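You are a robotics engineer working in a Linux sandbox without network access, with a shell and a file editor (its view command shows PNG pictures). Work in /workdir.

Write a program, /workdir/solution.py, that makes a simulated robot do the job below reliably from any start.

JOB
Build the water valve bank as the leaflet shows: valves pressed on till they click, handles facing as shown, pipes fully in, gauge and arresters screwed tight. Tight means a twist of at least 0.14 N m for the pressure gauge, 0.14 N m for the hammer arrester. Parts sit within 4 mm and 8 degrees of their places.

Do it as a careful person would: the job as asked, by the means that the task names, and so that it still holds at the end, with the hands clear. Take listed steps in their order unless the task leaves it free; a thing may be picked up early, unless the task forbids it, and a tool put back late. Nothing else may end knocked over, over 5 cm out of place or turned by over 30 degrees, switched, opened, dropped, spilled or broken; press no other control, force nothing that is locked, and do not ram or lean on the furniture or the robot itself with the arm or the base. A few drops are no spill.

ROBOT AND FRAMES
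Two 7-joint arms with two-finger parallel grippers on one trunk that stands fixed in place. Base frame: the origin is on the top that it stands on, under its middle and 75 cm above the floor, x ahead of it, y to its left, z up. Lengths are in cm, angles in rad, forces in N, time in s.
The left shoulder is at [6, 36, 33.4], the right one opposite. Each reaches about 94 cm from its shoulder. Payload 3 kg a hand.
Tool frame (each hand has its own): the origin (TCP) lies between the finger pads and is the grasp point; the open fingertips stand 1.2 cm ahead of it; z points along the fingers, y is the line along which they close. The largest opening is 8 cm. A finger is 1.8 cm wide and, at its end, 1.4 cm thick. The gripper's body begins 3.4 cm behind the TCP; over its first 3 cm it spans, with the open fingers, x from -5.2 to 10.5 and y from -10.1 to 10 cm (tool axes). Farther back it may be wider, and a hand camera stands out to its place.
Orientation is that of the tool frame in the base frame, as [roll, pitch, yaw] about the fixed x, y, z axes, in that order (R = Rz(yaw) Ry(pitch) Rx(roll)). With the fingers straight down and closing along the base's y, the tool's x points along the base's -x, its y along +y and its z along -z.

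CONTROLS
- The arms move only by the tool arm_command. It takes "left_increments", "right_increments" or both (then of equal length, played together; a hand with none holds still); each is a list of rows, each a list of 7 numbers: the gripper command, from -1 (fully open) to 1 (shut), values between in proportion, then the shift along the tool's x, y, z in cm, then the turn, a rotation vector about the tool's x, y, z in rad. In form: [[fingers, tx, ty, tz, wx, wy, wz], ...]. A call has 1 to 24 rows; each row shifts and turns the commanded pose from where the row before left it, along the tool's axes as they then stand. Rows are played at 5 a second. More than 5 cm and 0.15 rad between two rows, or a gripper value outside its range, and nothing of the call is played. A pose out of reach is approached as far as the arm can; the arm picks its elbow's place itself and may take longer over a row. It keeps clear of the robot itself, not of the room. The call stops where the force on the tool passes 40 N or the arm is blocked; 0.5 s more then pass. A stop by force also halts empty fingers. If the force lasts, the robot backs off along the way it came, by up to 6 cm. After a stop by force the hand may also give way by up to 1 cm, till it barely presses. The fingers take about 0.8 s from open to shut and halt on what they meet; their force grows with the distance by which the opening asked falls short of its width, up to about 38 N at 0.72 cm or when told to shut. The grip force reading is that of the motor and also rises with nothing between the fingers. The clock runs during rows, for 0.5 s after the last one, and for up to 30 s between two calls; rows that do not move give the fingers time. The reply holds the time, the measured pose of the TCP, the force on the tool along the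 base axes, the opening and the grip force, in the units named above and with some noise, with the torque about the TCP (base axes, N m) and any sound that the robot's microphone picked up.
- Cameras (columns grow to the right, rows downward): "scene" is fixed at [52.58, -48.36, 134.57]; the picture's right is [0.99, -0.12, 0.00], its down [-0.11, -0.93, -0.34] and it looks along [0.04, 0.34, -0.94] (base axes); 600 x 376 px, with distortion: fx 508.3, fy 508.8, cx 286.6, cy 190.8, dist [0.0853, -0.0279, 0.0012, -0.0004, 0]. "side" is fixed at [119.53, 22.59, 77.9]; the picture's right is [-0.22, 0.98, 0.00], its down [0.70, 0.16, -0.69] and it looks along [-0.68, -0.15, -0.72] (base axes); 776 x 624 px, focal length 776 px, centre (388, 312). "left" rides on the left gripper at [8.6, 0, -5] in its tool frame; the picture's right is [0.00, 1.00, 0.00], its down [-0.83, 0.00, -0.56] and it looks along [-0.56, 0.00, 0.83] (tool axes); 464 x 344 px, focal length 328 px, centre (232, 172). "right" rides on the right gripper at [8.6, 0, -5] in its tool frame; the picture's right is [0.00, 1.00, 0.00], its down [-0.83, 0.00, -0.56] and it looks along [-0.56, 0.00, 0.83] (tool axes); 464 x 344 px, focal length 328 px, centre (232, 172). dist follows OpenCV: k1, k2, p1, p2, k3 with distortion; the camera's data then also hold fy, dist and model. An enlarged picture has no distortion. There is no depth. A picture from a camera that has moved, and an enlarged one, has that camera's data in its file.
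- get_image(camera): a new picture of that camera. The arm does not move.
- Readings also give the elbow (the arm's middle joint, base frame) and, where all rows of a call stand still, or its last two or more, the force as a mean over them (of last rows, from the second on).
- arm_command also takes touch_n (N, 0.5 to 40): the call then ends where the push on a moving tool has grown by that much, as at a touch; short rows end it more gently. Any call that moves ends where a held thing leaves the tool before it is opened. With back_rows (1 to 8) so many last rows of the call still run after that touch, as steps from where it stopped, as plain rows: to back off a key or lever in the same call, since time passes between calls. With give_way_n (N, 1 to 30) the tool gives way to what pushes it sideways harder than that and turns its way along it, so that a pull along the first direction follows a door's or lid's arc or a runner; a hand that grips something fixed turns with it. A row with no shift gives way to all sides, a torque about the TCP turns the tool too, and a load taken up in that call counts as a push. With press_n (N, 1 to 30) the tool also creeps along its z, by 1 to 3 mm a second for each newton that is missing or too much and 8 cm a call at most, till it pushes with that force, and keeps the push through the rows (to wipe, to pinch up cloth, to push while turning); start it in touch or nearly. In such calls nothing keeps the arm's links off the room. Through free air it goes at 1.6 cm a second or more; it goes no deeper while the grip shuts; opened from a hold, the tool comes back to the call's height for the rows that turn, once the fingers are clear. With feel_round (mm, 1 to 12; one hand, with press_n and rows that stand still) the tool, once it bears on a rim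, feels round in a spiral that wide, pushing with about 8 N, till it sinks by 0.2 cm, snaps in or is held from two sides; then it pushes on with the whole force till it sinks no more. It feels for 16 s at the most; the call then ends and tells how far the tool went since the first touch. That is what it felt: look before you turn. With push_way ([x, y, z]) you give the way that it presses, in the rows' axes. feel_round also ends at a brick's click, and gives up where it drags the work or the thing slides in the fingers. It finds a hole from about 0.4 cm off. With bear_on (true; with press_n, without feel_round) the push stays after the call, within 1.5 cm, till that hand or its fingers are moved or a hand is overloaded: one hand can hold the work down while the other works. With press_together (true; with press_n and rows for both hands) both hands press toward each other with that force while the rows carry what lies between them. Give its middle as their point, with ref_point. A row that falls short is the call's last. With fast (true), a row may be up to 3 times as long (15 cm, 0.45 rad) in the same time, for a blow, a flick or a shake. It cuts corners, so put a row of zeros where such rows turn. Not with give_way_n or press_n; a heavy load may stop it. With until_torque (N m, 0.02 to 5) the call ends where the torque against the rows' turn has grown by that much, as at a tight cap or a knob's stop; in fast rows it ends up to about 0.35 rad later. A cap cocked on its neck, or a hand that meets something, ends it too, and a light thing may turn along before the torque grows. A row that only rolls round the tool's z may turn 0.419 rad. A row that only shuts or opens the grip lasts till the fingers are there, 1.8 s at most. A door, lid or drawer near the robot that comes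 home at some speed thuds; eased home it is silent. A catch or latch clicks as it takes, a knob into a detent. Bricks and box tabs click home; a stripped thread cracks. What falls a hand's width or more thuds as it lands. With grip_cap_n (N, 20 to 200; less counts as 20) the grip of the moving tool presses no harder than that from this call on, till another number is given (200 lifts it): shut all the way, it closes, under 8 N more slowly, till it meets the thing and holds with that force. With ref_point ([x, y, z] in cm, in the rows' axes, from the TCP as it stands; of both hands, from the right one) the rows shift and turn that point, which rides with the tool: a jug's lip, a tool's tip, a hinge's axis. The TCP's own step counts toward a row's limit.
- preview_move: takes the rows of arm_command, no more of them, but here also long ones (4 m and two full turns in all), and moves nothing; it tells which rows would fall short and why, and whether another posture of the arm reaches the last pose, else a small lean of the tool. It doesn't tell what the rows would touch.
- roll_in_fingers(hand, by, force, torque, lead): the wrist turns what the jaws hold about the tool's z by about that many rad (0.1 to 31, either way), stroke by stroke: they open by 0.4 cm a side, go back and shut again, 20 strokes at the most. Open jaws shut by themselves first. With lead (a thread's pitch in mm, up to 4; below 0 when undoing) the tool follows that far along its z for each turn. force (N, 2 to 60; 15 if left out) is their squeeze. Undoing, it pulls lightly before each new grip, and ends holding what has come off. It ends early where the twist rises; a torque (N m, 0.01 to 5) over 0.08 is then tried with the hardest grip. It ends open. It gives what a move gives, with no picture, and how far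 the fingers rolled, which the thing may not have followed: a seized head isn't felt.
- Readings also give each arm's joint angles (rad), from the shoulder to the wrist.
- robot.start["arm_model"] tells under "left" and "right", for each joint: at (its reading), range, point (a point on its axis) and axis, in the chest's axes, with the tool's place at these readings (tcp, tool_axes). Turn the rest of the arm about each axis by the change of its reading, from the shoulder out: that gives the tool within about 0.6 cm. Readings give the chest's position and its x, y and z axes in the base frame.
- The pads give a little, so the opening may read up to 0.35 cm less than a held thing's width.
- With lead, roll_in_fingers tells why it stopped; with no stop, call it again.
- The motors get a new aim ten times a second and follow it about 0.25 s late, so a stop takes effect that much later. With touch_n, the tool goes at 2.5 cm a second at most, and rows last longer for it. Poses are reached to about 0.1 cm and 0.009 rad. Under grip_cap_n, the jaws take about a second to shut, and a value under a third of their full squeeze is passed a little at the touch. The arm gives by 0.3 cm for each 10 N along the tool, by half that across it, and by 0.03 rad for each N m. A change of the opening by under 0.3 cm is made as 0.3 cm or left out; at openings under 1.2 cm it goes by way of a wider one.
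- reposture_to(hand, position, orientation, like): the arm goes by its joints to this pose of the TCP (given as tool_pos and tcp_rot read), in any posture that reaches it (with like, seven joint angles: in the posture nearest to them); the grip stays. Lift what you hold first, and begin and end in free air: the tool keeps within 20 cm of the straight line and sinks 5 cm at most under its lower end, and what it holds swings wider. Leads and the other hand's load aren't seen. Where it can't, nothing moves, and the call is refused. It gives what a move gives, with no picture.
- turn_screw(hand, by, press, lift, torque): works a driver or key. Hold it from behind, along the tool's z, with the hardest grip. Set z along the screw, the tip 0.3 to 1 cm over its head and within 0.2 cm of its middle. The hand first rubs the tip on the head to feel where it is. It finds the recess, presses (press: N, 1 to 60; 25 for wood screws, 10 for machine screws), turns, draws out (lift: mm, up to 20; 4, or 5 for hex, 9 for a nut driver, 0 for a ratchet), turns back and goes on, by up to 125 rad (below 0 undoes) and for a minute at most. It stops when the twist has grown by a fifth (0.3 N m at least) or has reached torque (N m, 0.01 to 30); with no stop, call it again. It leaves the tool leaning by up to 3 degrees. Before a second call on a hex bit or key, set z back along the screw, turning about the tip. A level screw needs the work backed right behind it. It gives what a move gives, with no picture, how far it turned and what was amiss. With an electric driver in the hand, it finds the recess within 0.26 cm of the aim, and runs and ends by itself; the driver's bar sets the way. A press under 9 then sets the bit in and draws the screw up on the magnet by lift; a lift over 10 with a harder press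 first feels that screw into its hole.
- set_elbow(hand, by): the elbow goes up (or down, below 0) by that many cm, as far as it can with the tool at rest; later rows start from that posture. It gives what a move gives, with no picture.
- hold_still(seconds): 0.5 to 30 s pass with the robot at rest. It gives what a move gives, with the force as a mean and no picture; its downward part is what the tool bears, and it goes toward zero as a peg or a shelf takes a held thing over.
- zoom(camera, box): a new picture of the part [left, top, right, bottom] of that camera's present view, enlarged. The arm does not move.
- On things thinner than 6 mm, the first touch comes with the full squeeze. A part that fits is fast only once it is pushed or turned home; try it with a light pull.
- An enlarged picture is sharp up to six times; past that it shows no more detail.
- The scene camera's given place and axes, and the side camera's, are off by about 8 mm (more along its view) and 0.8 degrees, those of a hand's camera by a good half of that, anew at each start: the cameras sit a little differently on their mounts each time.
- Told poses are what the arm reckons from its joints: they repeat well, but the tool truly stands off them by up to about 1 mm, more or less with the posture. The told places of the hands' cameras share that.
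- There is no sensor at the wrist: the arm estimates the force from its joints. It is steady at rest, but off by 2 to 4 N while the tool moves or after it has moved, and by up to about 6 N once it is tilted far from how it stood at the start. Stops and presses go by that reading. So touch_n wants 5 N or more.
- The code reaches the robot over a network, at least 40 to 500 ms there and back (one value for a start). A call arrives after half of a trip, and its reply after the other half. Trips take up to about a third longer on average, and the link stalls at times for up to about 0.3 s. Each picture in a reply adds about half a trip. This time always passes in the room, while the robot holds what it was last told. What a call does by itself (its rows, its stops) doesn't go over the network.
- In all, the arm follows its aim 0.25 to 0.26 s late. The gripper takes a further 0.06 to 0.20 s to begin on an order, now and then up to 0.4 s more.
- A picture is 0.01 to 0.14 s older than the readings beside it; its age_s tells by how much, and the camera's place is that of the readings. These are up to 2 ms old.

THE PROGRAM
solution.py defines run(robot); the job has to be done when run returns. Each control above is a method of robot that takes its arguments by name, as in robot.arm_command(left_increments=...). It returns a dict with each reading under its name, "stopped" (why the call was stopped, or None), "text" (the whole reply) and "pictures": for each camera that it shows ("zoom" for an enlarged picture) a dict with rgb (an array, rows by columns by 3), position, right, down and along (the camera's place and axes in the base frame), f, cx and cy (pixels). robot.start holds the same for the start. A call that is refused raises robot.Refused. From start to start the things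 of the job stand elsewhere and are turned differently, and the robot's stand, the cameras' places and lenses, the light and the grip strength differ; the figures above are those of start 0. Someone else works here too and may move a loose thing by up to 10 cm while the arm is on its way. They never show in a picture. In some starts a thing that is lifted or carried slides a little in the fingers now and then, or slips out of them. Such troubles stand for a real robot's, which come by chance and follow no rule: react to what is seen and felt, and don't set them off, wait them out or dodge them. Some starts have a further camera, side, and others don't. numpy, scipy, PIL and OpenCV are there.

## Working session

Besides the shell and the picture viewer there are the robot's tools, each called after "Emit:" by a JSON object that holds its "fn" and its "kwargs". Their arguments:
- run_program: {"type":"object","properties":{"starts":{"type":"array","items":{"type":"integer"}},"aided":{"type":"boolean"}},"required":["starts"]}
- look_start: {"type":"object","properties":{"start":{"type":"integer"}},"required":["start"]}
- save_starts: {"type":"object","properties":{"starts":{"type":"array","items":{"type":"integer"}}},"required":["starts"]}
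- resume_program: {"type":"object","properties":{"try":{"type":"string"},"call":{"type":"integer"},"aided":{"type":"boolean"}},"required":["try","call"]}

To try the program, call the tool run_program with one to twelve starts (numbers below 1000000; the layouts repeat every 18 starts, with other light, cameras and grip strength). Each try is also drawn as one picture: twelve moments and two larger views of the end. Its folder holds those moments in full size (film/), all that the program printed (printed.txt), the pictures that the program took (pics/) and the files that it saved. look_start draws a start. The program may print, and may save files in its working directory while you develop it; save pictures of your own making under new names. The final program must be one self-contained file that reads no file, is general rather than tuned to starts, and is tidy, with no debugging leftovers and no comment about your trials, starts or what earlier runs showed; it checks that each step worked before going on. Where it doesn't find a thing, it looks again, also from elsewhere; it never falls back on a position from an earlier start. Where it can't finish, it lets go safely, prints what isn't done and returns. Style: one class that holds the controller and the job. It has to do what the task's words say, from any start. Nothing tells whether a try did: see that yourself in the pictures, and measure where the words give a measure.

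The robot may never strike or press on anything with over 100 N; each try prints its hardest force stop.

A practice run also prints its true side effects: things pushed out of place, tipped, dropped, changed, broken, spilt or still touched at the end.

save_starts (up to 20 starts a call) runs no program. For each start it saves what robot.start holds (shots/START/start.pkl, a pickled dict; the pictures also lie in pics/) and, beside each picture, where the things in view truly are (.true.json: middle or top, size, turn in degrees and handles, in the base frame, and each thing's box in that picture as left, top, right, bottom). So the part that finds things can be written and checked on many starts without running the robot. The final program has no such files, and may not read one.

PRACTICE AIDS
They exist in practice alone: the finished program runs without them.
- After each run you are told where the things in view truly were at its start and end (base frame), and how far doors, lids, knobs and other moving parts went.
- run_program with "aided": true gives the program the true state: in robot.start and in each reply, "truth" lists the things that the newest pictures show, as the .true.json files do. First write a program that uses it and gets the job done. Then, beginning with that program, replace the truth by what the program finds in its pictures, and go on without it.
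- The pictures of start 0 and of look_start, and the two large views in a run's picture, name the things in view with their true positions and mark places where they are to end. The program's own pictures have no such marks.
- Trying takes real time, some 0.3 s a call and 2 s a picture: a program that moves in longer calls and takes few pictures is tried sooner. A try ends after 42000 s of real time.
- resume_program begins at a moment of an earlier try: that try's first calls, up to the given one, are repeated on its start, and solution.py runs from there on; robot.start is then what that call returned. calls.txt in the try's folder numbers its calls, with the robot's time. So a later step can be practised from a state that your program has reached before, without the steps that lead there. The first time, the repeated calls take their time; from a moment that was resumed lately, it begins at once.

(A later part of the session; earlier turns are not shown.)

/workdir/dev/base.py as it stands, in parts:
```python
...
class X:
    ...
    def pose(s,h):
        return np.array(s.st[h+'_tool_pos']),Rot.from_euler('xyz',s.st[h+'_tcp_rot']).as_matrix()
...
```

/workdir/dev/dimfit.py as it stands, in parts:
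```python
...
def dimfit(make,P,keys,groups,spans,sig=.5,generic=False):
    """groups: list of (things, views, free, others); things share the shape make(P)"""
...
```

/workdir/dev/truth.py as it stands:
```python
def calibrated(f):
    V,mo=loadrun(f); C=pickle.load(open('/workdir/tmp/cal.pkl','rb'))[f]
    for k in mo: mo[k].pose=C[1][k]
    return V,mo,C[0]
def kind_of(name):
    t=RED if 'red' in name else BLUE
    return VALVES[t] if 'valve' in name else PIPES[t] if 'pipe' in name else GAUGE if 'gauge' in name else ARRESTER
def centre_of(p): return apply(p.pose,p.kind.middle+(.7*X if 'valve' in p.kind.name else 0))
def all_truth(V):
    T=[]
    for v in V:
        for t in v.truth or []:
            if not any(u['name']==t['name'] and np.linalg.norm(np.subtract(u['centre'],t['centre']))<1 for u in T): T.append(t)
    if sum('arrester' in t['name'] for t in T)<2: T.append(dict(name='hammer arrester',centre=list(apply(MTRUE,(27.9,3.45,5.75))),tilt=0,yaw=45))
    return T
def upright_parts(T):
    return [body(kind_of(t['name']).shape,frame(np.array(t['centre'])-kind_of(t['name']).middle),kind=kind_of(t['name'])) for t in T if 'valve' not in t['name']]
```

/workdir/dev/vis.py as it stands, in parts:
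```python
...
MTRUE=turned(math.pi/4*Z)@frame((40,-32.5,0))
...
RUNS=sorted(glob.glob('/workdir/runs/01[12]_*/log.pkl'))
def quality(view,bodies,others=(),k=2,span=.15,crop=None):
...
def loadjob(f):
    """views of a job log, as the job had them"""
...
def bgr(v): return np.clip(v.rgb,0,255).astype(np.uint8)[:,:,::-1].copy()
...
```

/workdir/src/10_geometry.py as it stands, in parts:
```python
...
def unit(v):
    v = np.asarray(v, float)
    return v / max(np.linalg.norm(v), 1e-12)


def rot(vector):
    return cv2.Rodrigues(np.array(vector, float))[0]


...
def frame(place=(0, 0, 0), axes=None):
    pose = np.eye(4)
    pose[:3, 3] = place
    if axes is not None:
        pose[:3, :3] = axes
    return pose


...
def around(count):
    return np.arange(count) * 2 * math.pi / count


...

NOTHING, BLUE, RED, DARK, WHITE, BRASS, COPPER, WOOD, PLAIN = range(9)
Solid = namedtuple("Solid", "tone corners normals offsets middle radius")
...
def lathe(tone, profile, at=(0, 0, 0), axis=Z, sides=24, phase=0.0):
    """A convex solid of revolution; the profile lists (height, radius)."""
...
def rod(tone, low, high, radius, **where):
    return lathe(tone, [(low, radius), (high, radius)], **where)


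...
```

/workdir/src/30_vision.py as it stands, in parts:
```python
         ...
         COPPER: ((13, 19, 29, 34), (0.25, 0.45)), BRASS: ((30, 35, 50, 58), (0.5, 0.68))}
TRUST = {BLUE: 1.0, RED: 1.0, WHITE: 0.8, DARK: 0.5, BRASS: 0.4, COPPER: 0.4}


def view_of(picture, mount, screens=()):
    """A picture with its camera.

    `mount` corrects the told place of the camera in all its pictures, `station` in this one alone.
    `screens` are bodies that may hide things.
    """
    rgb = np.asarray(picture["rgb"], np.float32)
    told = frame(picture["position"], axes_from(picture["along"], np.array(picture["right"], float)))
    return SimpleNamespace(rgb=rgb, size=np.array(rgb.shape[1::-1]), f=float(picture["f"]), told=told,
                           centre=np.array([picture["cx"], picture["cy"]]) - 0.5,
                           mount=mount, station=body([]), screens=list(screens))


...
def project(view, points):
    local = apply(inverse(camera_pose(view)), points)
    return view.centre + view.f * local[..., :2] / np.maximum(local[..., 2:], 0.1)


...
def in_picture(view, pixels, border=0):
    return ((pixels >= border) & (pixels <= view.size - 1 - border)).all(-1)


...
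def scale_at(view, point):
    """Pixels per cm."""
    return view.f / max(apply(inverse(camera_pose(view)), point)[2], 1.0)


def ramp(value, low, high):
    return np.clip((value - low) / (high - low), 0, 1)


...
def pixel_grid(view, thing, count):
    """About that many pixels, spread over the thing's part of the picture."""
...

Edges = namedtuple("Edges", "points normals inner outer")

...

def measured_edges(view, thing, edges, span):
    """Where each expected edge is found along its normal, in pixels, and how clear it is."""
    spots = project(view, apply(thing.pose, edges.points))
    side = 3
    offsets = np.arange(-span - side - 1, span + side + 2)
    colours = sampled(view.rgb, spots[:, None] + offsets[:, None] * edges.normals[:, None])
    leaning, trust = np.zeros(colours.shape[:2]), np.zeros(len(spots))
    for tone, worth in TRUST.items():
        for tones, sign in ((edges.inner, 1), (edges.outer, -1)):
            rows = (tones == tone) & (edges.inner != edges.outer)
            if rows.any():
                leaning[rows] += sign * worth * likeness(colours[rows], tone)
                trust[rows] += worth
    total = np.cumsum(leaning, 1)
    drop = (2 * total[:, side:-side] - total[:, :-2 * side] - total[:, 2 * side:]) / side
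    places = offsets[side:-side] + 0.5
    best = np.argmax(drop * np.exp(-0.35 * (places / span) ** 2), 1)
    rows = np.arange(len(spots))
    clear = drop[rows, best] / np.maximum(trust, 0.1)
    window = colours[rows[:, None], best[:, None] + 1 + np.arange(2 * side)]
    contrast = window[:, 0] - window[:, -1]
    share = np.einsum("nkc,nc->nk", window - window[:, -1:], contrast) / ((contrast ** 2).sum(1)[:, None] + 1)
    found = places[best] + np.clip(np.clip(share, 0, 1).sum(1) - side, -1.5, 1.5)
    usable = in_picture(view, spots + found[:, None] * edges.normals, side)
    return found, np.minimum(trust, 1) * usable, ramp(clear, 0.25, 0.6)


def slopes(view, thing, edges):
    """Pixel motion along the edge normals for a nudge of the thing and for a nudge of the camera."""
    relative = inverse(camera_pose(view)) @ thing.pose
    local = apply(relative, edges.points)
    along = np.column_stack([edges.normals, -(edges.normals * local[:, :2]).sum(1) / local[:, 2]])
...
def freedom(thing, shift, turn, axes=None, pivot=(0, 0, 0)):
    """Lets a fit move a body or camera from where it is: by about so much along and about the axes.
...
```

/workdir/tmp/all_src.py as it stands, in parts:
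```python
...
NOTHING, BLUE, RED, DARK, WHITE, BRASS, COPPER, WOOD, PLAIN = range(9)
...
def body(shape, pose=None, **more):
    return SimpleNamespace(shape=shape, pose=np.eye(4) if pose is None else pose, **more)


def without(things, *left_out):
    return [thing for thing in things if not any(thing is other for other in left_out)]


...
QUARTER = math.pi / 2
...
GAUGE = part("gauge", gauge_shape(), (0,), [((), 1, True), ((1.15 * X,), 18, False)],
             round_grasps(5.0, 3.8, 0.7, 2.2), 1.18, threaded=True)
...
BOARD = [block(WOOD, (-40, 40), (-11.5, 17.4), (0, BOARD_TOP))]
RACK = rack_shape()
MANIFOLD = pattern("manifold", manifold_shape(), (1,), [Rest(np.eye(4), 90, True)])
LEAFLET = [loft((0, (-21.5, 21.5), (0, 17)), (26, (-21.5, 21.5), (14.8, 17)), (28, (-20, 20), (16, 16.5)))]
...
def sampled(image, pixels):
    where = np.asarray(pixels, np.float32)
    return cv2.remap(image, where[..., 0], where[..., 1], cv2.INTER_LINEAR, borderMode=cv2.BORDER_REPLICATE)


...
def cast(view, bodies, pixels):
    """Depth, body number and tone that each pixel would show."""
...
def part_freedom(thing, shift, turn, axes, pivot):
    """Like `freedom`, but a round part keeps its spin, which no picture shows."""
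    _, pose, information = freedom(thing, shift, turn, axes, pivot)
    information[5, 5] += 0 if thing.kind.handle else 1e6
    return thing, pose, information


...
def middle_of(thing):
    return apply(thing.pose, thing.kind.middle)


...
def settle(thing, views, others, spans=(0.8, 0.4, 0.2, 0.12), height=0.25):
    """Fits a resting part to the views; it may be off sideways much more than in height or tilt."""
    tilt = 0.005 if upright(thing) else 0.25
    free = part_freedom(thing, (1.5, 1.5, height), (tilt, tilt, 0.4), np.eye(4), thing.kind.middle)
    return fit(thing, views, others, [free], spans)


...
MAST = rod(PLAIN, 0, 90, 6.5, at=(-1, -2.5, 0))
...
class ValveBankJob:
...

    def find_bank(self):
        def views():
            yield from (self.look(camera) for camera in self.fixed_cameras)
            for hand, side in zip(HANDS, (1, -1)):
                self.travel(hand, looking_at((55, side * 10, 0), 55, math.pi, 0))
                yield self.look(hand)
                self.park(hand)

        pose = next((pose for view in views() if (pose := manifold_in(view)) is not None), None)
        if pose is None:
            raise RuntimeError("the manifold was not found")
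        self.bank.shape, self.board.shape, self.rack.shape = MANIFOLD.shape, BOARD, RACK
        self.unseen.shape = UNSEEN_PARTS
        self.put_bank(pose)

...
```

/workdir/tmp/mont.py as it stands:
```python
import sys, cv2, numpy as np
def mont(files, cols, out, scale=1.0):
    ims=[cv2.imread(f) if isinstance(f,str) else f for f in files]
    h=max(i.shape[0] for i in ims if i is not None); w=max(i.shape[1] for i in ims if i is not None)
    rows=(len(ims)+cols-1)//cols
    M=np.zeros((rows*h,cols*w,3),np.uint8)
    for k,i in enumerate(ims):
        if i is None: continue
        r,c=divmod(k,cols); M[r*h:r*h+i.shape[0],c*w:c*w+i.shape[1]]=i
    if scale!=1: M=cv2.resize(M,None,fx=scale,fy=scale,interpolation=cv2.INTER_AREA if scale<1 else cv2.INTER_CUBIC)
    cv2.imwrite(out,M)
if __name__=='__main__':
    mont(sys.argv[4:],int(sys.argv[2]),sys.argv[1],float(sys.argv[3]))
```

View /workdir/tmp/m.png

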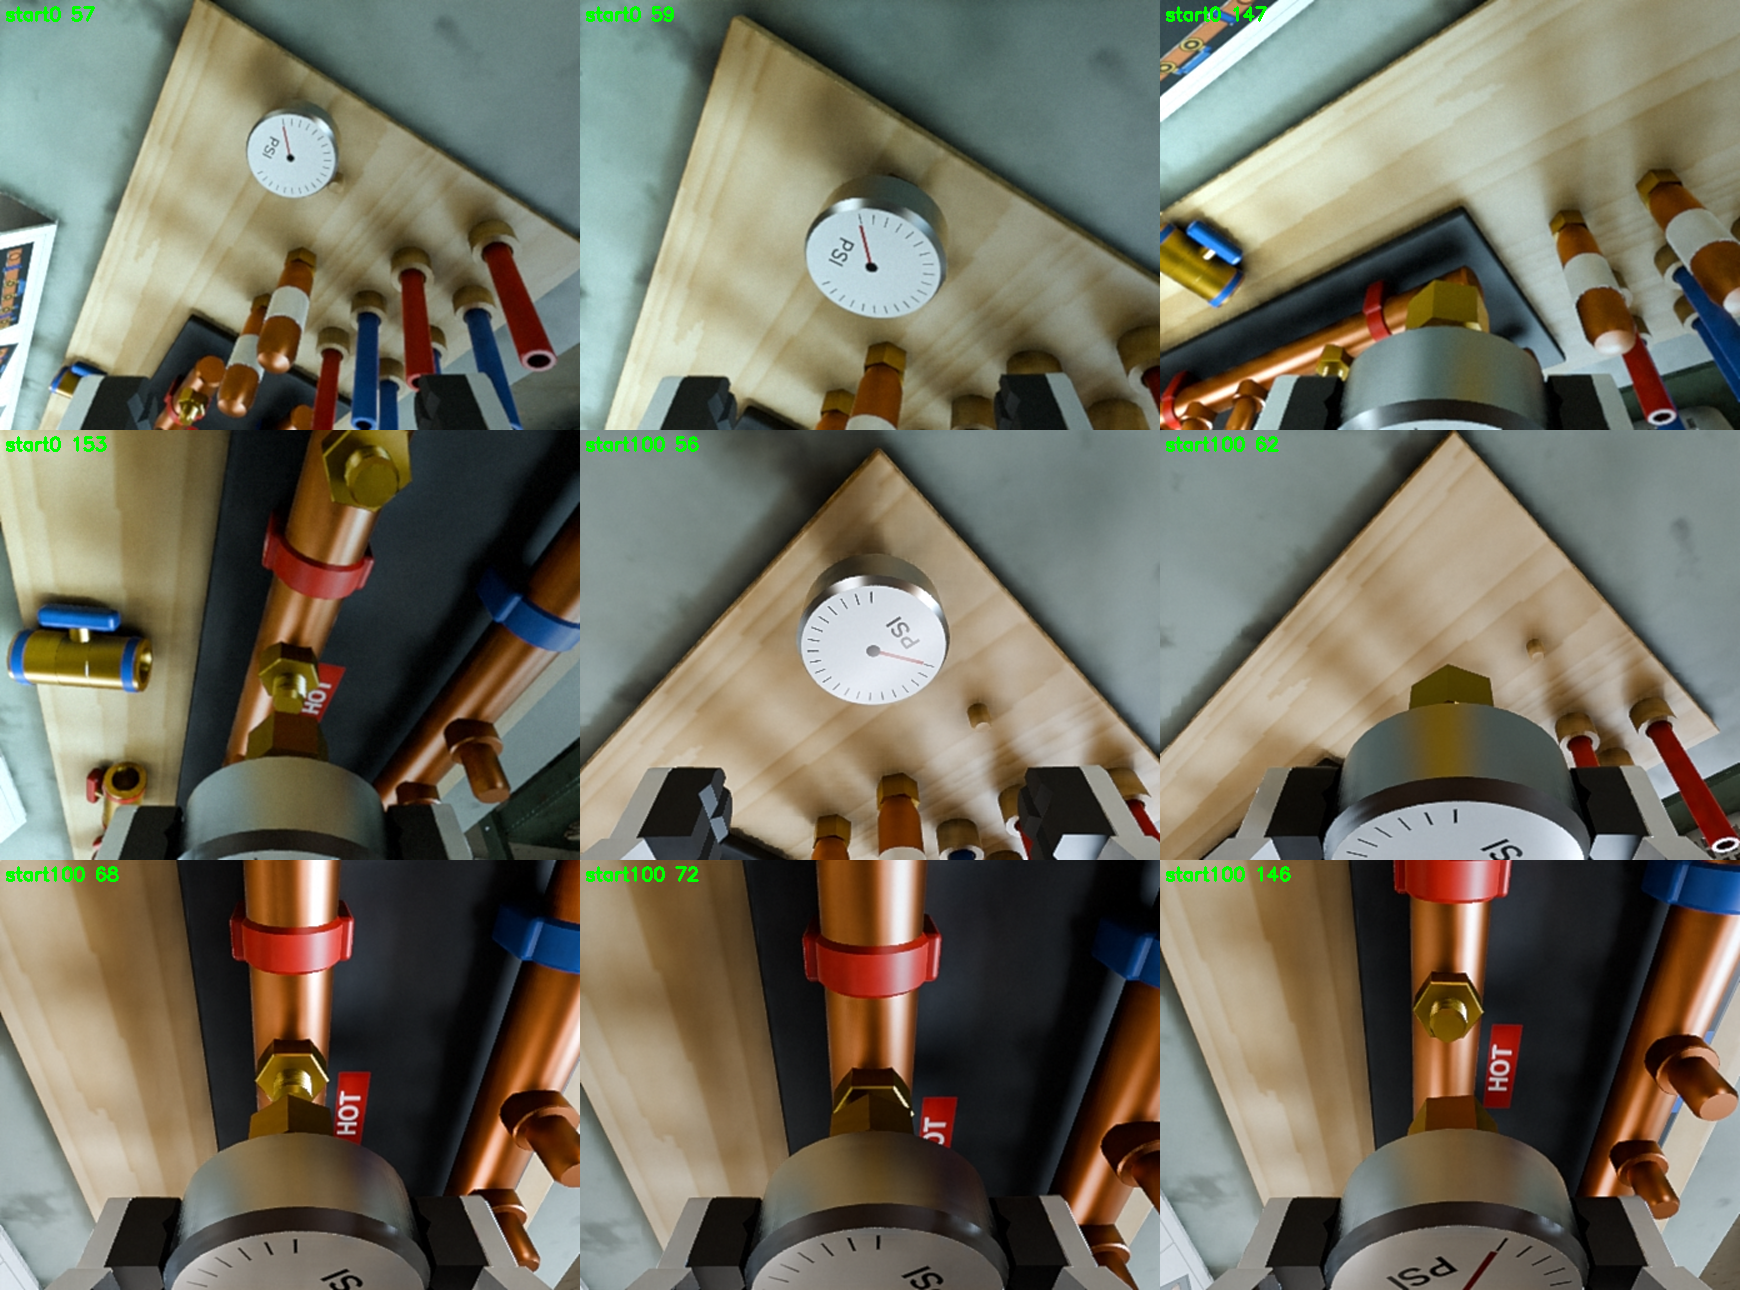

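```bash
cd /workdir && export OMP_NUM_THREADS=1 && cat dev/dimfit.py tmp/a7.py && cat > tmp/w1.py <<'E'
exec(open('/workdir/dev/vis.py').read()); exec(open('/workdir/dev/truth.py').read())
def med(v,bodies,own,tone):
    g=np.stack(np.meshgrid(np.arange(4,v.size[0]-4,5.),np.arange(4,v.size[1]-4,5.)),-1)
    d,o,t=cast(v,bodies+v.screens,g); c=sampled(v.rgb,g).reshape(-1,3); return c[(o==own)&(t==tone)]
sets=[(f,calibrated(f)[0]) for f in RUNS]+[(f,loadjob(f)) for f in sorted(glob.glob('runs/01[34]*/log.pkl'))]
for f,V in sets:
    T=all_truth(V[:14]); P=upright_parts(T); G=[p for p in P if p.kind is GAUGE]
    for cam in('left','right','scene','side'):
        W=[];D=[]
        for v in [v for v in V if v.cam==cam][:7]:
            B=[body(BOARD,MTRUE),body(MANIFOLD.shape,MTRUE)]+G+without(P,*G)
            w=med(v,B,0,WOOD); d=med(v,B,2,WHITE) if G else []
            if len(w)>100: W.append(np.median(w,0))
            if len(d)>8: D.append(np.median(d,0))
        if W:
            w=np.median(W,0); W=np.array(W); s=f'{f[-20:-8]:13}{cam:6} wood {w.round()} ratio {(w/w[1])[::2].round(2)} sd {(W/W[:,1:2]).std(0)[::2].round(2)}'
            if D: d=np.median(D,0); s+=f' dial {d.round()} ratio {(d/d[1])[::2].round(2)} dial/wood {((d/d[1])/(w/w[1]))[::2].round(2)} {d[1]/w[1]:.2f}'
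            print(s)
E
python3 tmp/w1.py
```

```text
exec(open('/workdir/dev/vis.py').read())
def dimfit(make,P,keys,groups,spans,sig=.5,generic=False):
    """groups: list of (things, views, free, others); things share the shape make(P)"""
    P0=dict(P); K=len(keys)
    for span in spans:
        sh=make(P); alt={k:make({**P,k:P[k]+.03}) for k in keys}; G=[]
        for things,views,free,others in groups:
            slot={id(it):np.s_[6*k:6*k+6] for k,(it,_,_) in enumerate(free)}; n=6*len(free); rows=[];ms=[];ws=[]
            for b in things: b.shape=sh
            for b in things:
              for v in views:
                e=expected_edges(v,b,without(list(things)+list(others),b))
                if e is None: continue
                sc=scale_at(v,apply(b.pose,e.points.mean(0))); reach=int(np.clip(span*sc,2,40))
                f,tr,cl=measured_edges(v,b,e,reach); w=tr*cl; sp=project(v,apply(b.pose,e.points))
                if generic:
                    off=np.arange(-reach-2,reach+2.01,.5); c=sampled(v.rgb,sp[:,None]+off[:,None]*e.normals[:,None])
                    g=np.linalg.norm(c[:,4:]-c[:,:-4],axis=2); o=off[2:-2]; k=np.argmax(g*np.exp(-.7*(o/reach)**2),1); r=np.arange(len(k))
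                    gg=g*(np.abs(o[None]-o[k][:,None])<=1); f2=(gg*o).sum(1)/(gg.sum(1)+1e-6); w2=.4*ramp(g[r,k],15,50)*in_picture(v,sp,5)
                    f=np.where(w>.3,f,f2); w=np.where(w>.3,w,w2)
                row=np.zeros((len(f),n+K)); a,c=slopes(v,b,e)
                for it,s in((b,a),(v.mount,c),(v.station,c)):
                    if id(it) in slot: row[:,slot[id(it)]]=s
                def where(shape):
                    bb=body(shape,b.pose); lo=np.full(len(f),-.6-.06*sc); hi=-lo
                    def ins(t):
                        d,o,tn=cast(v,[bb],sp+t[:,None]*e.normals); return (o==0)&(tn==e.inner)
                    ok=ins(lo)&~ins(hi)
                    for _ in range(7):
                        m=(lo+hi)/2; i=ins(m); lo=np.where(i,m,lo); hi=np.where(i,hi,m)
                    return (lo+hi)/2,ok
                t0,ok=where(sh)
                for j,k in enumerate(keys):
                    t,o2=where(alt[k]); row[:,n+j]=(t-t0)/.03*o2
                w=w*ok; noise=.4+.012*sc+.1*reach
                rows.append(row/noise); ms.append(f/noise); ws.append(w*min(1,100/max(w.sum(),1)))
            rows,ms,ws=map(np.concatenate,(rows,ms,ws)); prior=np.zeros((n+K,n+K)); pull=np.zeros(n+K)
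            for it,pose,inf in free:
                back=inverse(it.pose)@pose; s=slot[id(it)]; prior[s,s]=inf; pull[s]=inf@np.concatenate([back[:3,3],rotvec(back)])
            G.append(SimpleNamespace(rows=rows,ms=ms,ws=ws,rb=ws,prior=prior,pull=pull,n=n,free=free,slot=slot))
        for _ in range(6):
            S=np.eye(K)/sig**2; r=np.array([P0[k]-P[k] for k in keys])/sig**2
            for g in G:
                g.H=g.prior+(g.rows.T*g.rb)@g.rows; g.b=g.pull+(g.rows.T*g.rb)@g.ms; n=g.n; A=np.linalg.solve(g.H[:n,:n],g.H[:n,n:])
                S+=g.H[n:,n:]-g.H[n:,:n]@A; r+=g.b[n:]-A.T@g.b[:n]
            d=np.linalg.solve(S,r)
            for g in G:
                n=g.n; g.st=np.r_[np.linalg.solve(g.H[:n,:n],g.b[:n]-g.H[:n,n:]@d),d]; g.rb=g.ws/(1+((g.ms-g.rows@g.st)/1.5)**2)
        for g in G:
            for it,_,_ in g.free: it.pose=nudged(it.pose,g.st[g.slot[id(it)]])
        for j,k in enumerate(keys): P[k]+=d[j]
        print(span,'med res',np.mean([np.median(np.abs(g.ms-g.rows@g.st)[g.ws>.02]) for g in G]).round(2),' '.join(f'{k}={P[k]:.2f}' for k in keys),flush=True)
exec(open('/workdir/dev/vis.py').read()); exec(open('/workdir/dev/truth.py').read())
ims=[]; stats={}
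PED=body([MAST]+[rod(PLAIN,0,38,9,at=(6,s*36,0)) for s in(1,-1)])
for f in RUNS[eval(sys.argv[1])]:
    V,mo,M=calibrated(f); bank=body(MANIFOLD.shape,M); T=all_truth(V)
    fix=[bank,body(BOARD,M),body(LEAFLET,leaflet_in(V[0],bank)[1])]; t0=time.time(); out=[]
    U=[v for v in V if (v.cam=='scene' and v.tag=='tile') or v.tag.startswith('far')]
    U=U[:3]+U[3::2]
    for v in U: v.screens+=[PED,body(RACK,M)]
    got=new_parts(U,KINDS,True,bank,fix)
    for p in got:
        kind=p.kind; c=centre_of(p); d=min((np.linalg.norm(c-t['centre']),i) for i,t in enumerate(T) if kind_of(t['name']) is kind)
        good=d[0]<1.0 and upright(p)==(T[d[1]]['tilt']<20); p.t=d[1] if good else -1
        stats.setdefault((kind.name.split()[-1],good),[]).append((p.match,d[0]))
        if (not good) or (good and p.match<.7): out.append(f"{'ok' if good else 'BAD'} {kind.name} m{p.match:.2f} d{d[0]:.1f}")
    hit={p.t for p in got}; t1=time.time()
    ms=[]
    for c,bs in [(np.array(t['centre']),[]) for i,t in enumerate(T) if i not in hit]+[(centre_of(p),[p]) for p in got if p.t<0 or p.match<.7]:
        vs=[v for v in U if in_picture(v,project(v,c),5)]; vs.sort(key=lambda v:-scale_at(v,c))
        for v in (vs*4)[:4]:
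            im=quality(v,bs,without(got,*bs)+fix); p=project(v,c)*2; s=scale_at(v,c)*2; A=np.array([[16/s,0,80-p[0]*16/s],[0,16/s,80-p[1]*16/s]])
            ims.append(cv2.warpAffine(im,A,(160,160),flags=cv2.INTER_CUBIC))
    for c in mo: mo[c].pose=np.eye(4)
    for v in V[:0]:
        if v.tag=='whole' or (v.tag=='cal' and not any(w.tag=='cal' and w.cam==v.cam for w in V[:[w is v for w in V].index(True)])):
            b=manifold_in(v); ms.append((v.cam,None if b is None else round(float(gap(b.pose,M)[0]),1)))
    print(f[-16:-8],len(U),round(t1-t0,1),'missed',[t['name'] for i,t in enumerate(T) if i not in hit],out,ms,round(time.time()-t1,1),flush=True)
for k,x in sorted(stats.items()): x=np.array(x); print(k,len(x),'match',np.percentile(x[:,0],[0,10,50,90,100]).round(2),'d',np.percentile(x[:,1],[50,90,100]).round(2))
mont(ims,12,sys.argv[2])
011_start100 left   wood [177. 164. 137.] ratio [1.08 0.84] sd [0.06 0.07] dial [183. 190. 196.] ratio [0.97 1.03] dial/wood [0.89 1.23] 1.16
011_start100 right  wood [184. 169. 142.] ratio [1.09 0.84] sd [0.06 0.08]
011_start100 scene  wood [194. 173. 145.] ratio [1.12 0.84] sd [0.03 0.04] dial [210. 210. 212.] ratio [1.   1.01] dial/wood [0.89 1.2 ] 1.21
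011_start100 side   wood [194. 174. 148.] ratio [1.12 0.86] sd [0. 0.] dial [43. 47. 49.] ratio [0.91 1.04] dial/wood [0.82 1.22] 0.27
012_start112 left   wood [155. 134.  95.] ratio [1.16 0.71] sd [0.05 0.06] dial [196. 199. 192.] ratio [0.98 0.96] dial/wood [0.85 1.36] 1.49
012_start112 right  wood [163. 139. 108.] ratio [1.17 0.78] sd [0.07 0.09]
012_start112 scene  wood [186. 170. 141.] ratio [1.09 0.83] sd [0.02 0.04] dial [208. 216. 222.] ratio [0.97 1.03] dial/wood [0.88 1.24] 1.27
012_start112 side   wood [178. 162. 134.] ratio [1.1  0.83] sd [0.02 0.05] dial [200. 206. 208.] ratio [0.97 1.01] dial/wood [0.88 1.22] 1.27
012_start114 left   wood [184. 158. 119.] ratio [1.16 0.75] sd [0.02 0.02] dial [220. 222. 218.] ratio [1.   0.99] dial/wood [0.85 1.31] 1.40
012_start114 right  wood [195. 161. 120.] ratio [1.21 0.74] sd [0.02 0.03]
012_start114 scene  wood [158. 138. 106.] ratio [1.14 0.76] sd [0.   0.01] dial [182. 190. 192.] ratio [0.96 1.01] dial/wood [0.84 1.33] 1.37
012_start114 side   wood [166. 142. 110.] ratio [1.17 0.77] sd [0.02 0.03] dial [192. 192. 194.] ratio [0.99 1.01] dial/wood [0.85 1.3 ] 1.36
012_start116 left   wood [188. 166. 130.] ratio [1.13 0.78] sd [0.07 0.08] dial [225. 225. 224.] ratio [1. 1.] dial/wood [0.88 1.27] 1.36
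012_start116 right  wood [185. 173. 158.] ratio [1.07 0.91] sd [0.07 0.09]
012_start116 scene  wood [192. 176. 156.] ratio [1.09 0.88] sd [0.02 0.03] dial [203. 209. 214.] ratio [0.97 1.02] dial/wood [0.89 1.16] 1.18
012_start116 side   wood [194. 170. 140.] ratio [1.14 0.82] sd [0.03 0.04] dial [210. 206. 200.] ratio [1.02 0.97] dial/wood [0.89 1.18] 1.21
012_start117 left   wood [170. 144. 103.] ratio [1.18 0.72] sd [0.02 0.03] dial [205. 204. 200.] ratio [1.01 0.98] dial/wood [0.85 1.37] 1.41
012_start117 right  wood [169. 145. 104.] ratio [1.17 0.72] sd [0.04 0.04]
012_start117 scene  wood [208. 180. 136.] ratio [1.16 0.75] sd [0.01 0.02] dial [228. 230. 224.] ratio [0.99 0.97] dial/wood [0.86 1.29] 1.28
012_start117 side   wood [190. 159. 124.] ratio [1.19 0.78] sd [0.02 0.03] dial [209. 202. 196.] ratio [1.04 0.97] dial/wood [0.87 1.25] 1.27
012_start119 left   wood [177. 157. 120.] ratio [1.13 0.76] sd [0.02 0.03] dial [210. 210. 210.] ratio [1. 1.] dial/wood [0.88 1.31] 1.34
012_start119 right  wood [184. 160. 128.] ratio [1.15 0.8 ] sd [0.02 0.03]
012_start119 scene  wood [202. 170. 136.] ratio [1.18 0.79] sd [0.   0.01] dial [229. 223. 221.] ratio [1.03 0.99] dial/wood [0.87 1.25] 1.31
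012_start119 side   wood [211. 192. 159.] ratio [1.1  0.83] sd [0.01 0.02] dial [232. 240. 237.] ratio [0.97 0.99] dial/wood [0.88 1.19] 1.25
012_start120 left   wood [197. 169. 132.] ratio [1.17 0.78] sd [0.03 0.04] dial [209. 212. 213.] ratio [0.99 1.  ] dial/wood [0.85 1.29] 1.25
012_start120 right  wood [203. 174. 141.] ratio [1.17 0.81] sd [0.02 0.03]
012_start120 scene  wood [199. 170. 140.] ratio [1.17 0.82] sd [0.01 0.02] dial [211. 205. 199.] ratio [1.03 0.97] dial/wood [0.88 1.19] 1.20
012_start120 side   wood [180. 162. 135.] ratio [1.11 0.83] sd [0.01 0.02] dial [189. 191. 189.] ratio [0.99 0.99] dial/wood [0.89 1.19] 1.18
012_start122 left   wood [178. 154. 120.] ratio [1.16 0.78] sd [0.02 0.03] dial [220. 220. 222.] ratio [1.   1.01] dial/wood [0.87 1.3 ] 1.43
012_start122 right  wood [201. 177. 141.] ratio [1.14 0.8 ] sd [0.03 0.04]
012_start122 scene  wood [190. 174. 150.] ratio [1.09 0.86] sd [0.   0.01] dial [212. 220. 226.] ratio [0.97 1.03] dial/wood [0.88 1.19] 1.26
012_start122 side   wood [192. 176. 147.] ratio [1.09 0.84] sd [0.01 0.01] dial [216. 221. 218.] ratio [0.98 0.99] dial/wood [0.9  1.18] 1.26
012_start125 left   wood [180. 153. 109.] ratio [1.18 0.71] sd [0.02 0.02] dial [212. 213. 212.] ratio [0.99 1.  ] dial/wood [0.84 1.4 ] 1.39
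012_start125 right  wood [169. 135.  98.] ratio [1.25 0.73] sd [0.02 0.03]
012_start125 scene  wood [188. 153. 112.] ratio [1.23 0.73] sd [0.01 0.02] dial [209. 200. 191.] ratio [1.04 0.95] dial/wood [0.85 1.3 ] 1.31
012_start125 side   wood [182. 155. 121.] ratio [1.18 0.78] sd [0.02 0.03] dial [199. 198. 192.] ratio [1.   0.96] dial/wood [0.85 1.24] 1.28
s/013_start4 left   wood [184. 160. 127.] ratio [1.15 0.79] sd [0.02 0.03] dial [218. 218. 213.] ratio [1.   0.98] dial/wood [0.87 1.23] 1.36
s/013_start4 right  wood [195. 167. 135.] ratio [1.17 0.81] sd [0.04 0.04]
s/013_start4 scene  wood [179. 162. 132.] ratio [1.1  0.81] sd [0. 0.] dial [203. 212. 213.] ratio [0.96 1.  ] dial/wood [0.87 1.23] 1.31
s/013_start4 side   wood [232. 201. 168.] ratio [1.15 0.84] sd [0.01 0.01] dial [255. 251. 246.] ratio [1.02 0.98] dial/wood [0.88 1.17] 1.25
s/014_start0 left   wood [158. 159. 126.] ratio [0.99 0.79] sd [0.02 0.04] dial [180. 204. 210.] ratio [0.88 1.03] dial/wood [0.89 1.3 ] 1.28
s/014_start0 right  wood [205. 176. 146.] ratio [1.16 0.83] sd [0.03 0.04]
s/014_start0 scene  wood [178. 156. 124.] ratio [1.14 0.79] sd [0.01 0.01]
s/014_start0 side   wood [185. 165. 131.] ratio [1.12 0.79] sd [0.01 0.03] dial [212. 213. 208.] ratio [1.   0.98] dial/wood [0.89 1.23] 1.29
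014_start100 left   wood [174. 152. 121.] ratio [1.14 0.8 ] sd [0.04 0.05] dial [201. 207. 213.] ratio [0.97 1.03] dial/wood [0.85 1.29] 1.36
014_start100 right  wood [180. 166. 143.] ratio [1.08 0.86] sd [0.04 0.05]
014_start100 scene  wood [190. 169. 142.] ratio [1.12 0.84] sd [0. 0.] dial [209. 210. 211.] ratio [1.   1.01] dial/wood [0.89 1.2 ] 1.24
014_start100 side   wood [205. 186. 158.] ratio [1.11 0.85] sd [0.01 0.01]
```

```bash
cd /workdir && export OMP_NUM_THREADS=1 && python3 - <<'E'
import re
def sub(f,a,b,n=1):
    s=open(f).read(); assert a in s,(f,a); open(f,'w').write(s.replace(a,b) if n==0 else s.replace(a,b,n))
sub('src/10_geometry.py',"NOTHING, BLUE, RED, DARK, WHITE, BRASS, COPPER, WOOD, PLAIN = range(9)","NOTHING, BLUE, RED, DARK, WHITE, BRASS, COPPER, STEEL, WOOD, PLAIN = range(10)")
sub('src/30_vision.py','''    rgb = np.asarray(picture["rgb"], np.float32)
''','''    rgb = np.asarray(picture["rgb"], np.float32) * getattr(mount, "gain", np.float32(1))
''')
sub('src/30_vision.py','''Edges = namedtuple(''','''def balance(views, board, others):
    """Colour gains that take the cast out of these views of the board; its sheen is left alone."""
    colours = []
    for view in views:
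        if (grid := pixel_grid(view, board, 1500)) is not None:
            colours.append(sampled(view.rgb, grid).reshape(-1, 3)[cast(view, [board, *others, *view.screens], grid)[1] == 0])
    if sum(map(len, colours)) < 100:
        return np.ones(3, np.float32)
    tint = np.log(np.median(np.vstack(colours), 0) + 1)
    tint = tint - tint[1] - WOOD_TINT
    tint -= 0.6 * (tint @ unit(WOOD_TINT)) * unit(WOOD_TINT)
    return np.exp(tint.mean() - tint).astype(np.float32)


Edges = namedtuple(''')
sub('src/30_vision.py',"TRUST = {BLUE: 1.0, RED: 1.0, WHITE: 0.8, DARK: 0.5, BRASS: 0.4, COPPER: 0.4}","TRUST = {BLUE: 1.0, RED: 1.0, WHITE: 0.8, DARK: 0.5, BRASS: 0.4, COPPER: 0.4}\nWOOD_TINT = np.log([1.15, 1.0, 0.79])")
E
cat > dev/data.py <<'E'
exec(open('/workdir/dev/vis.py').read()); exec(open('/workdir/dev/truth.py').read())
PED=body([MAST]+[rod(PLAIN,0,38,9,at=(6,s*36,0)) for s in(1,-1)])
def balanced(V):
    for cam in('left','right','scene','side'):
        W=[v for v in V if v.cam==cam]
        if W:
            g=balance(W[:6],W[0].fix[1],W[0].fix[:1])
            for v in W: v.rgb=v.rgb*g
    return V
def load(f):
    if '/011_' in f or '/012_' in f:
        V,mo,M=calibrated(f if f.startswith('/') else '/workdir/'+f); bank=body(MANIFOLD.shape,M); fix=[bank,body(BOARD,M),body(LEAFLET,MTRUE@frame((-3,23.4,0)))]
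        for n,v in enumerate(V): v.fix=fix; v.screens+=[PED,body(RACK,M)]; v.n=n; v.held={}; v.loose=[]
        return balanced(V)
    V=loadjob(f); last={v.cam:v for v in V}
    for v in V:
        if 'calibrate' in v.tag or 'find_bank' in v.tag:
            v.mount=last[v.cam].mount; v.fix=last[v.cam].fix
    return balanced(V)
def crop_at(v,im,c,k=1,px=30,size=300):
    p=(project(v,c)+.5)*k-.5; s=scale_at(v,c)*k; A=np.array([[px/s,0,size/2-p[0]*px/s],[0,px/s,size/2-p[1]*px/s]])
    return cv2.warpAffine(im,A,(size,size),flags=cv2.INTER_CUBIC)
def label(im,t): im=im.copy(); cv2.putText(im,str(t),(4,16),0,.5,(0,0,0),3); cv2.putText(im,str(t),(4,16),0,.5,(0,255,0),1); return im
def tr(v,name): return [t for t in v.truth or [] if name in t['name']]
E
cat > tmp/d4.py <<'E'
exec(open('/workdir/dev/data.py').read())
ims=[]
for f in ['runs/013_start4/log.pkl','runs/014_start0/log.pkl']:
  for v in load(f):
    t=tr(v,'gauge')
    if not t or t[0]['tilt']<30 or ('013' in f and v.n>120): continue
    c=np.array(t[0]['centre']); p=project(v,c); s=scale_at(v,c)
    if in_picture(v,p,15) and s>8.5: ims.append(label(crop_at(v,bgr(v),c,px=36),f'{v.n} {v.cam} {s:.0f} t{t[0]["tilt"]}'))
print(len(ims)); mont(ims[:24],6,'tmp/m.png')
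E
python3 tmp/d4.py
```

```text
15
```

View /workdir/tmp/m.png

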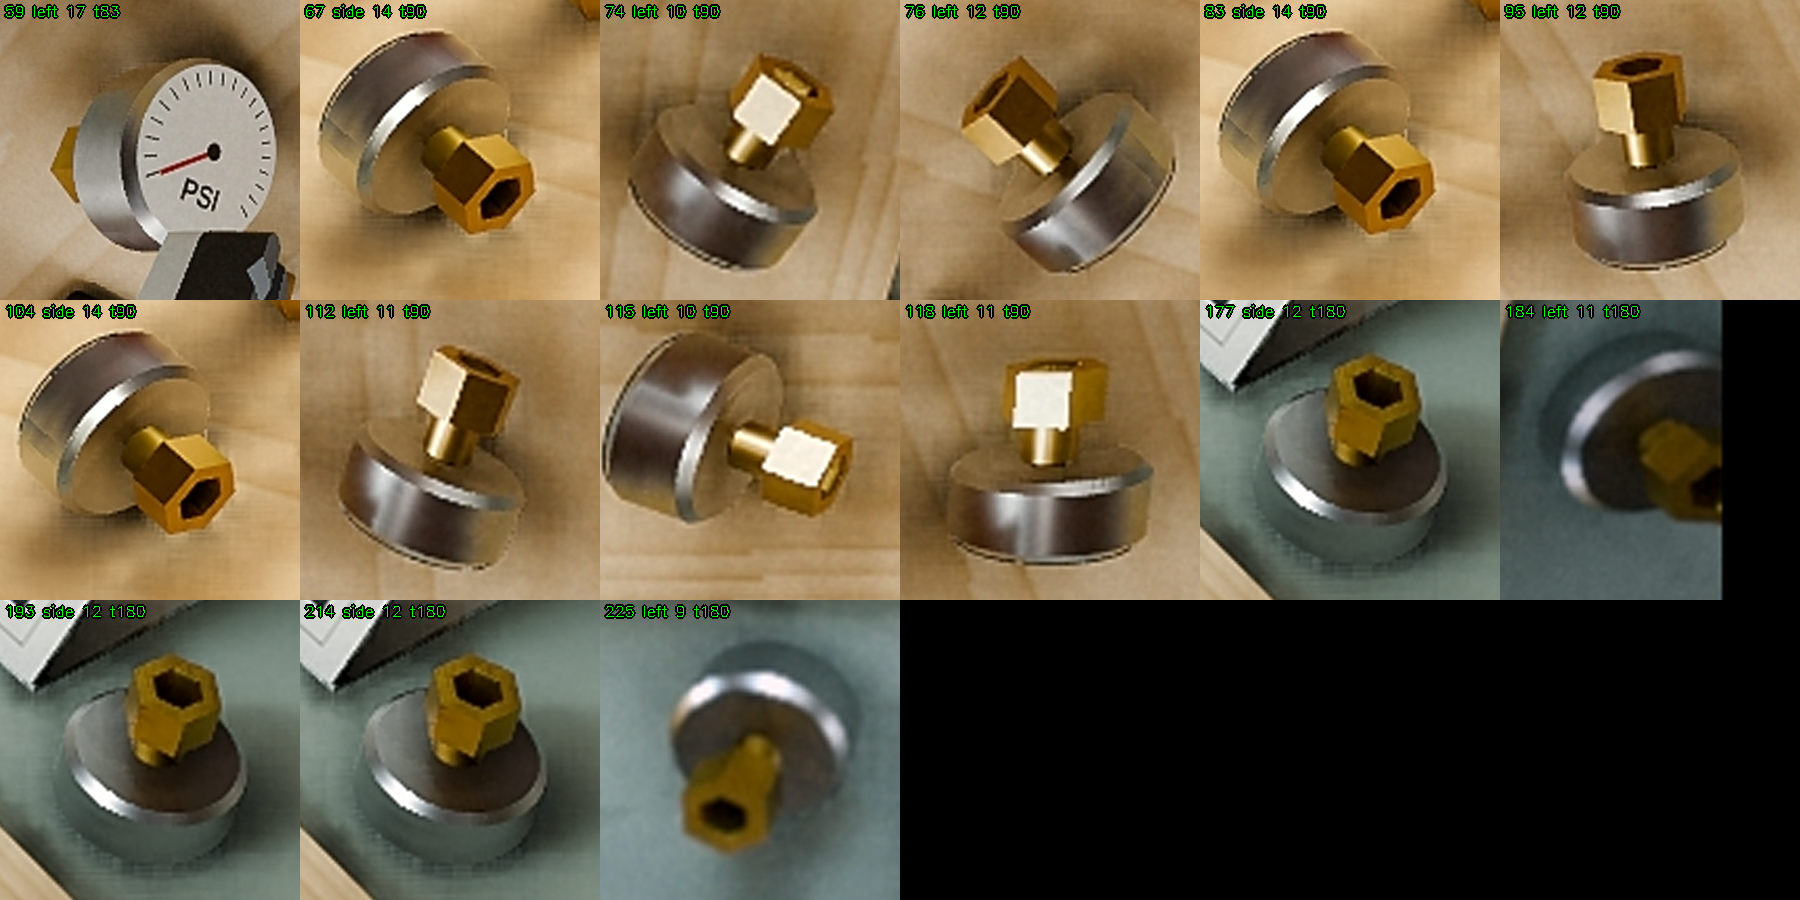

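```bash
cd /workdir && export OMP_NUM_THREADS=1 && cat > dev/sub.py <<'E'
def sub(f,a,b,n=1):
    f='/workdir/'+f; s=open(f).read(); assert a in s,(f,a); open(f,'w').write(s.replace(a,b) if n==0 else s.replace(a,b,n))
E
python3 - <<'E'
exec(open('dev/sub.py').read())
sub('src/10_geometry.py',"COPPER, STEEL, WOOD, PLAIN = range(10)","COPPER, STEEL, BEVEL, WOOD, PLAIN = range(11)")
sub('src/30_vision.py','''    found = places[best] + np.clip(np.clip(share, 0, 1).sum(1) - side, -1.5, 1.5)
    usable = in_picture(view, spots + found[:, None] * edges.normals, side)
    return found, np.minimum(trust, 1) * usable, ramp(clear, 0.25, 0.6)
''','''    found = places[best] + np.clip(np.clip(share, 0, 1).sum(1) - side, -1.5, 1.5)
    clear = ramp(clear, 0.25, 0.6)
    mirrors = np.isin(edges.inner, (STEEL, BEVEL, BRASS)) & (clear < 0.3)
    if mirrors.any():
        found[mirrors], clear[mirrors] = strongest_changes(colours[mirrors], offsets, span)
        trust[mirrors] = 0.4
    usable = in_picture(view, spots + found[:, None] * edges.normals, side)
    return found, np.minimum(trust, 1) * usable, clear
''')
sub('src/30_vision.py','''def measured_edges(''','''def strongest_changes(colours, offsets, span):
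    """Where the colour changes most along each row, for surfaces that mirror and have no tone to go by."""
    change = np.linalg.norm(colours[:, 2:] - colours[:, :-2], axis=2) / (colours[:, 1:-1].mean(2) + 60)
    places, rows = offsets[2:-2], np.arange(len(colours))
    peaks = (change[:, 1:-1] >= np.maximum(change[:, 2:], change[:, :-2])) & (np.abs(places) <= span)
    best = np.argmax(np.minimum(change[:, 1:-1], 0.45) * peaks * np.exp(-0.7 * (places / span) ** 2), 1)
    before, peak, after = (change[rows, best + k] for k in range(3))
    between_pixels = np.clip((after - before) / (4 * peak - 2 * (before + after) + 1e-6), -0.5, 0.5)
    return places[best] + between_pixels, 0.7 * ramp(peak, 0.1, 0.3) * peaks[rows, best]


def measured_edges(''')
E
cat > tmp/f1.py <<'E'
exec(open('/workdir/dev/data.py').read()); exec(open('/workdir/dev/dimfit.py').read().split('\n',1)[1])
def make(P):
    g=SimpleNamespace(**P)
    return [rod(WHITE,4.7,4.8,g.rd,sides=32),lathe(BEVEL,[(g.z2,g.r),(g.zt,g.rt)],sides=32),rod(STEEL,g.z1,g.z2,g.r,sides=32),
      lathe(BEVEL,[(g.z0,g.rb),(g.z1,g.r)],sides=32),rod(STEEL,g.z0-.01,g.z1,g.rb,sides=32),rod(BRASS,g.zn,g.z0,g.rs),rod(BRASS,0,g.zn,g.rn),rod(DARK,-.01,1,g.ri)]
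P=dict(rd=2.25,z2=4.5,zt=4.75,r=2.5,rt=2.25,z1=2.85,z0=2.6,rb=2.25,zn=1.5,rs=.55,rn=1.1,ri=.6)
groups=[]; show=[]
for f in RUNS[:9:2]+['runs/013_start4/log.pkl','runs/014_start0/log.pkl','runs/014_start100/log.pkl']:
    V=load(f); seen={}
    for v in V:
        t=tr(v,'gauge')
        if not t or v.held or ('013' in f and v.n>120) or t[0]['tilt'] not in(0,90,180) or 'fixed' in v.tag or 'find' in v.tag: continue
        c=np.array(t[0]['centre'],float)
        if in_picture(v,project(v,c),25) and scale_at(v,c)>8.5 and (v.cam=='left' or (v.cam=='side' and ('013' in f or '014_start0' in f))): seen.setdefault(tuple(c.round(0))+(t[0]['tilt'],),[t[0]]).append(v)
    for t,*W in seen.values():
        R=rot(math.radians(t['yaw'])*Z)@rot(math.radians(t['tilt'])*X); c=np.array(t['centre'],float)
        if t['tilt']==90:
            def sc(a):
                R=rot(a*Z)@rot(QUARTER*X); b=body(make(P),frame(c-R@(2.4*Z),R),kind=GAUGE); return settle(b,W[:4],W[0].fix,(.6,.3)),b
            s,b=max((sc(a) for a in around(16)),key=lambda x:x[0]); print('lying',s,b.pose[:3,2])
        else: b=body(make(P),frame(c-R@(2.4*Z),R),kind=GAUGE)
        W=W[:6]
        free=[part_freedom(b,(.1,.1,.03),(.003,.003,.2) if t['tilt']!=90 else(.003,.003,.1),np.eye(4),2.4*Z)]+[freedom(v.station,.1,.001) for v in W]
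        groups.append(([b],W,free,W[0].fix)); show+=[(b,v) for v in W[-2:]]
print(len(groups))
dimfit(make,P,list(P),groups,(.3,.2,.15,.12,.1,.1),.15)
mont([crop_at(v,quality(v,[b],v.fix,k=3),middle_of(b),3,40) for b,v in show[-24:]],6,'tmp/m.png')
E
time python3 tmp/f1.py
```

```text
lying 0.7104752667313288 [ 0.931  0.364 -0.005]
13
0.3 med res 0.5 rd=2.33 z2=4.41 zt=4.83 r=2.48 rt=2.26 z1=2.78 z0=2.48 rb=2.26 zn=1.19 rs=0.64 rn=1.21 ri=0.52
0.2 med res 0.36 rd=2.28 z2=4.43 zt=4.90 r=2.48 rt=2.26 z1=2.80 z0=2.49 rb=2.23 zn=1.20 rs=0.66 rn=1.22 ri=0.55
0.15 med res 0.33 rd=2.25 z2=4.44 zt=4.81 r=2.48 rt=2.39 z1=2.82 z0=2.51 rb=2.23 zn=1.23 rs=0.67 rn=1.21 ri=0.56
0.12 med res 0.29 rd=2.25 z2=4.46 zt=4.87 r=2.49 rt=2.33 z1=2.83 z0=2.53 rb=2.22 zn=1.26 rs=0.67 rn=1.21 ri=0.59
0.1 med res 0.32 rd=2.25 z2=4.46 zt=4.85 r=2.48 rt=2.36 z1=2.84 z0=2.53 rb=2.23 zn=1.25 rs=0.67 rn=1.21 ri=0.59
0.1 med res 0.29 rd=2.25 z2=4.46 zt=4.88 r=2.49 rt=2.33 z1=2.84 z0=2.54 rb=2.22 zn=1.26 rs=0.67 rn=1.21 ri=0.60
real	0m24.334s
user	0m22.899s
sys	0m1.160s
```

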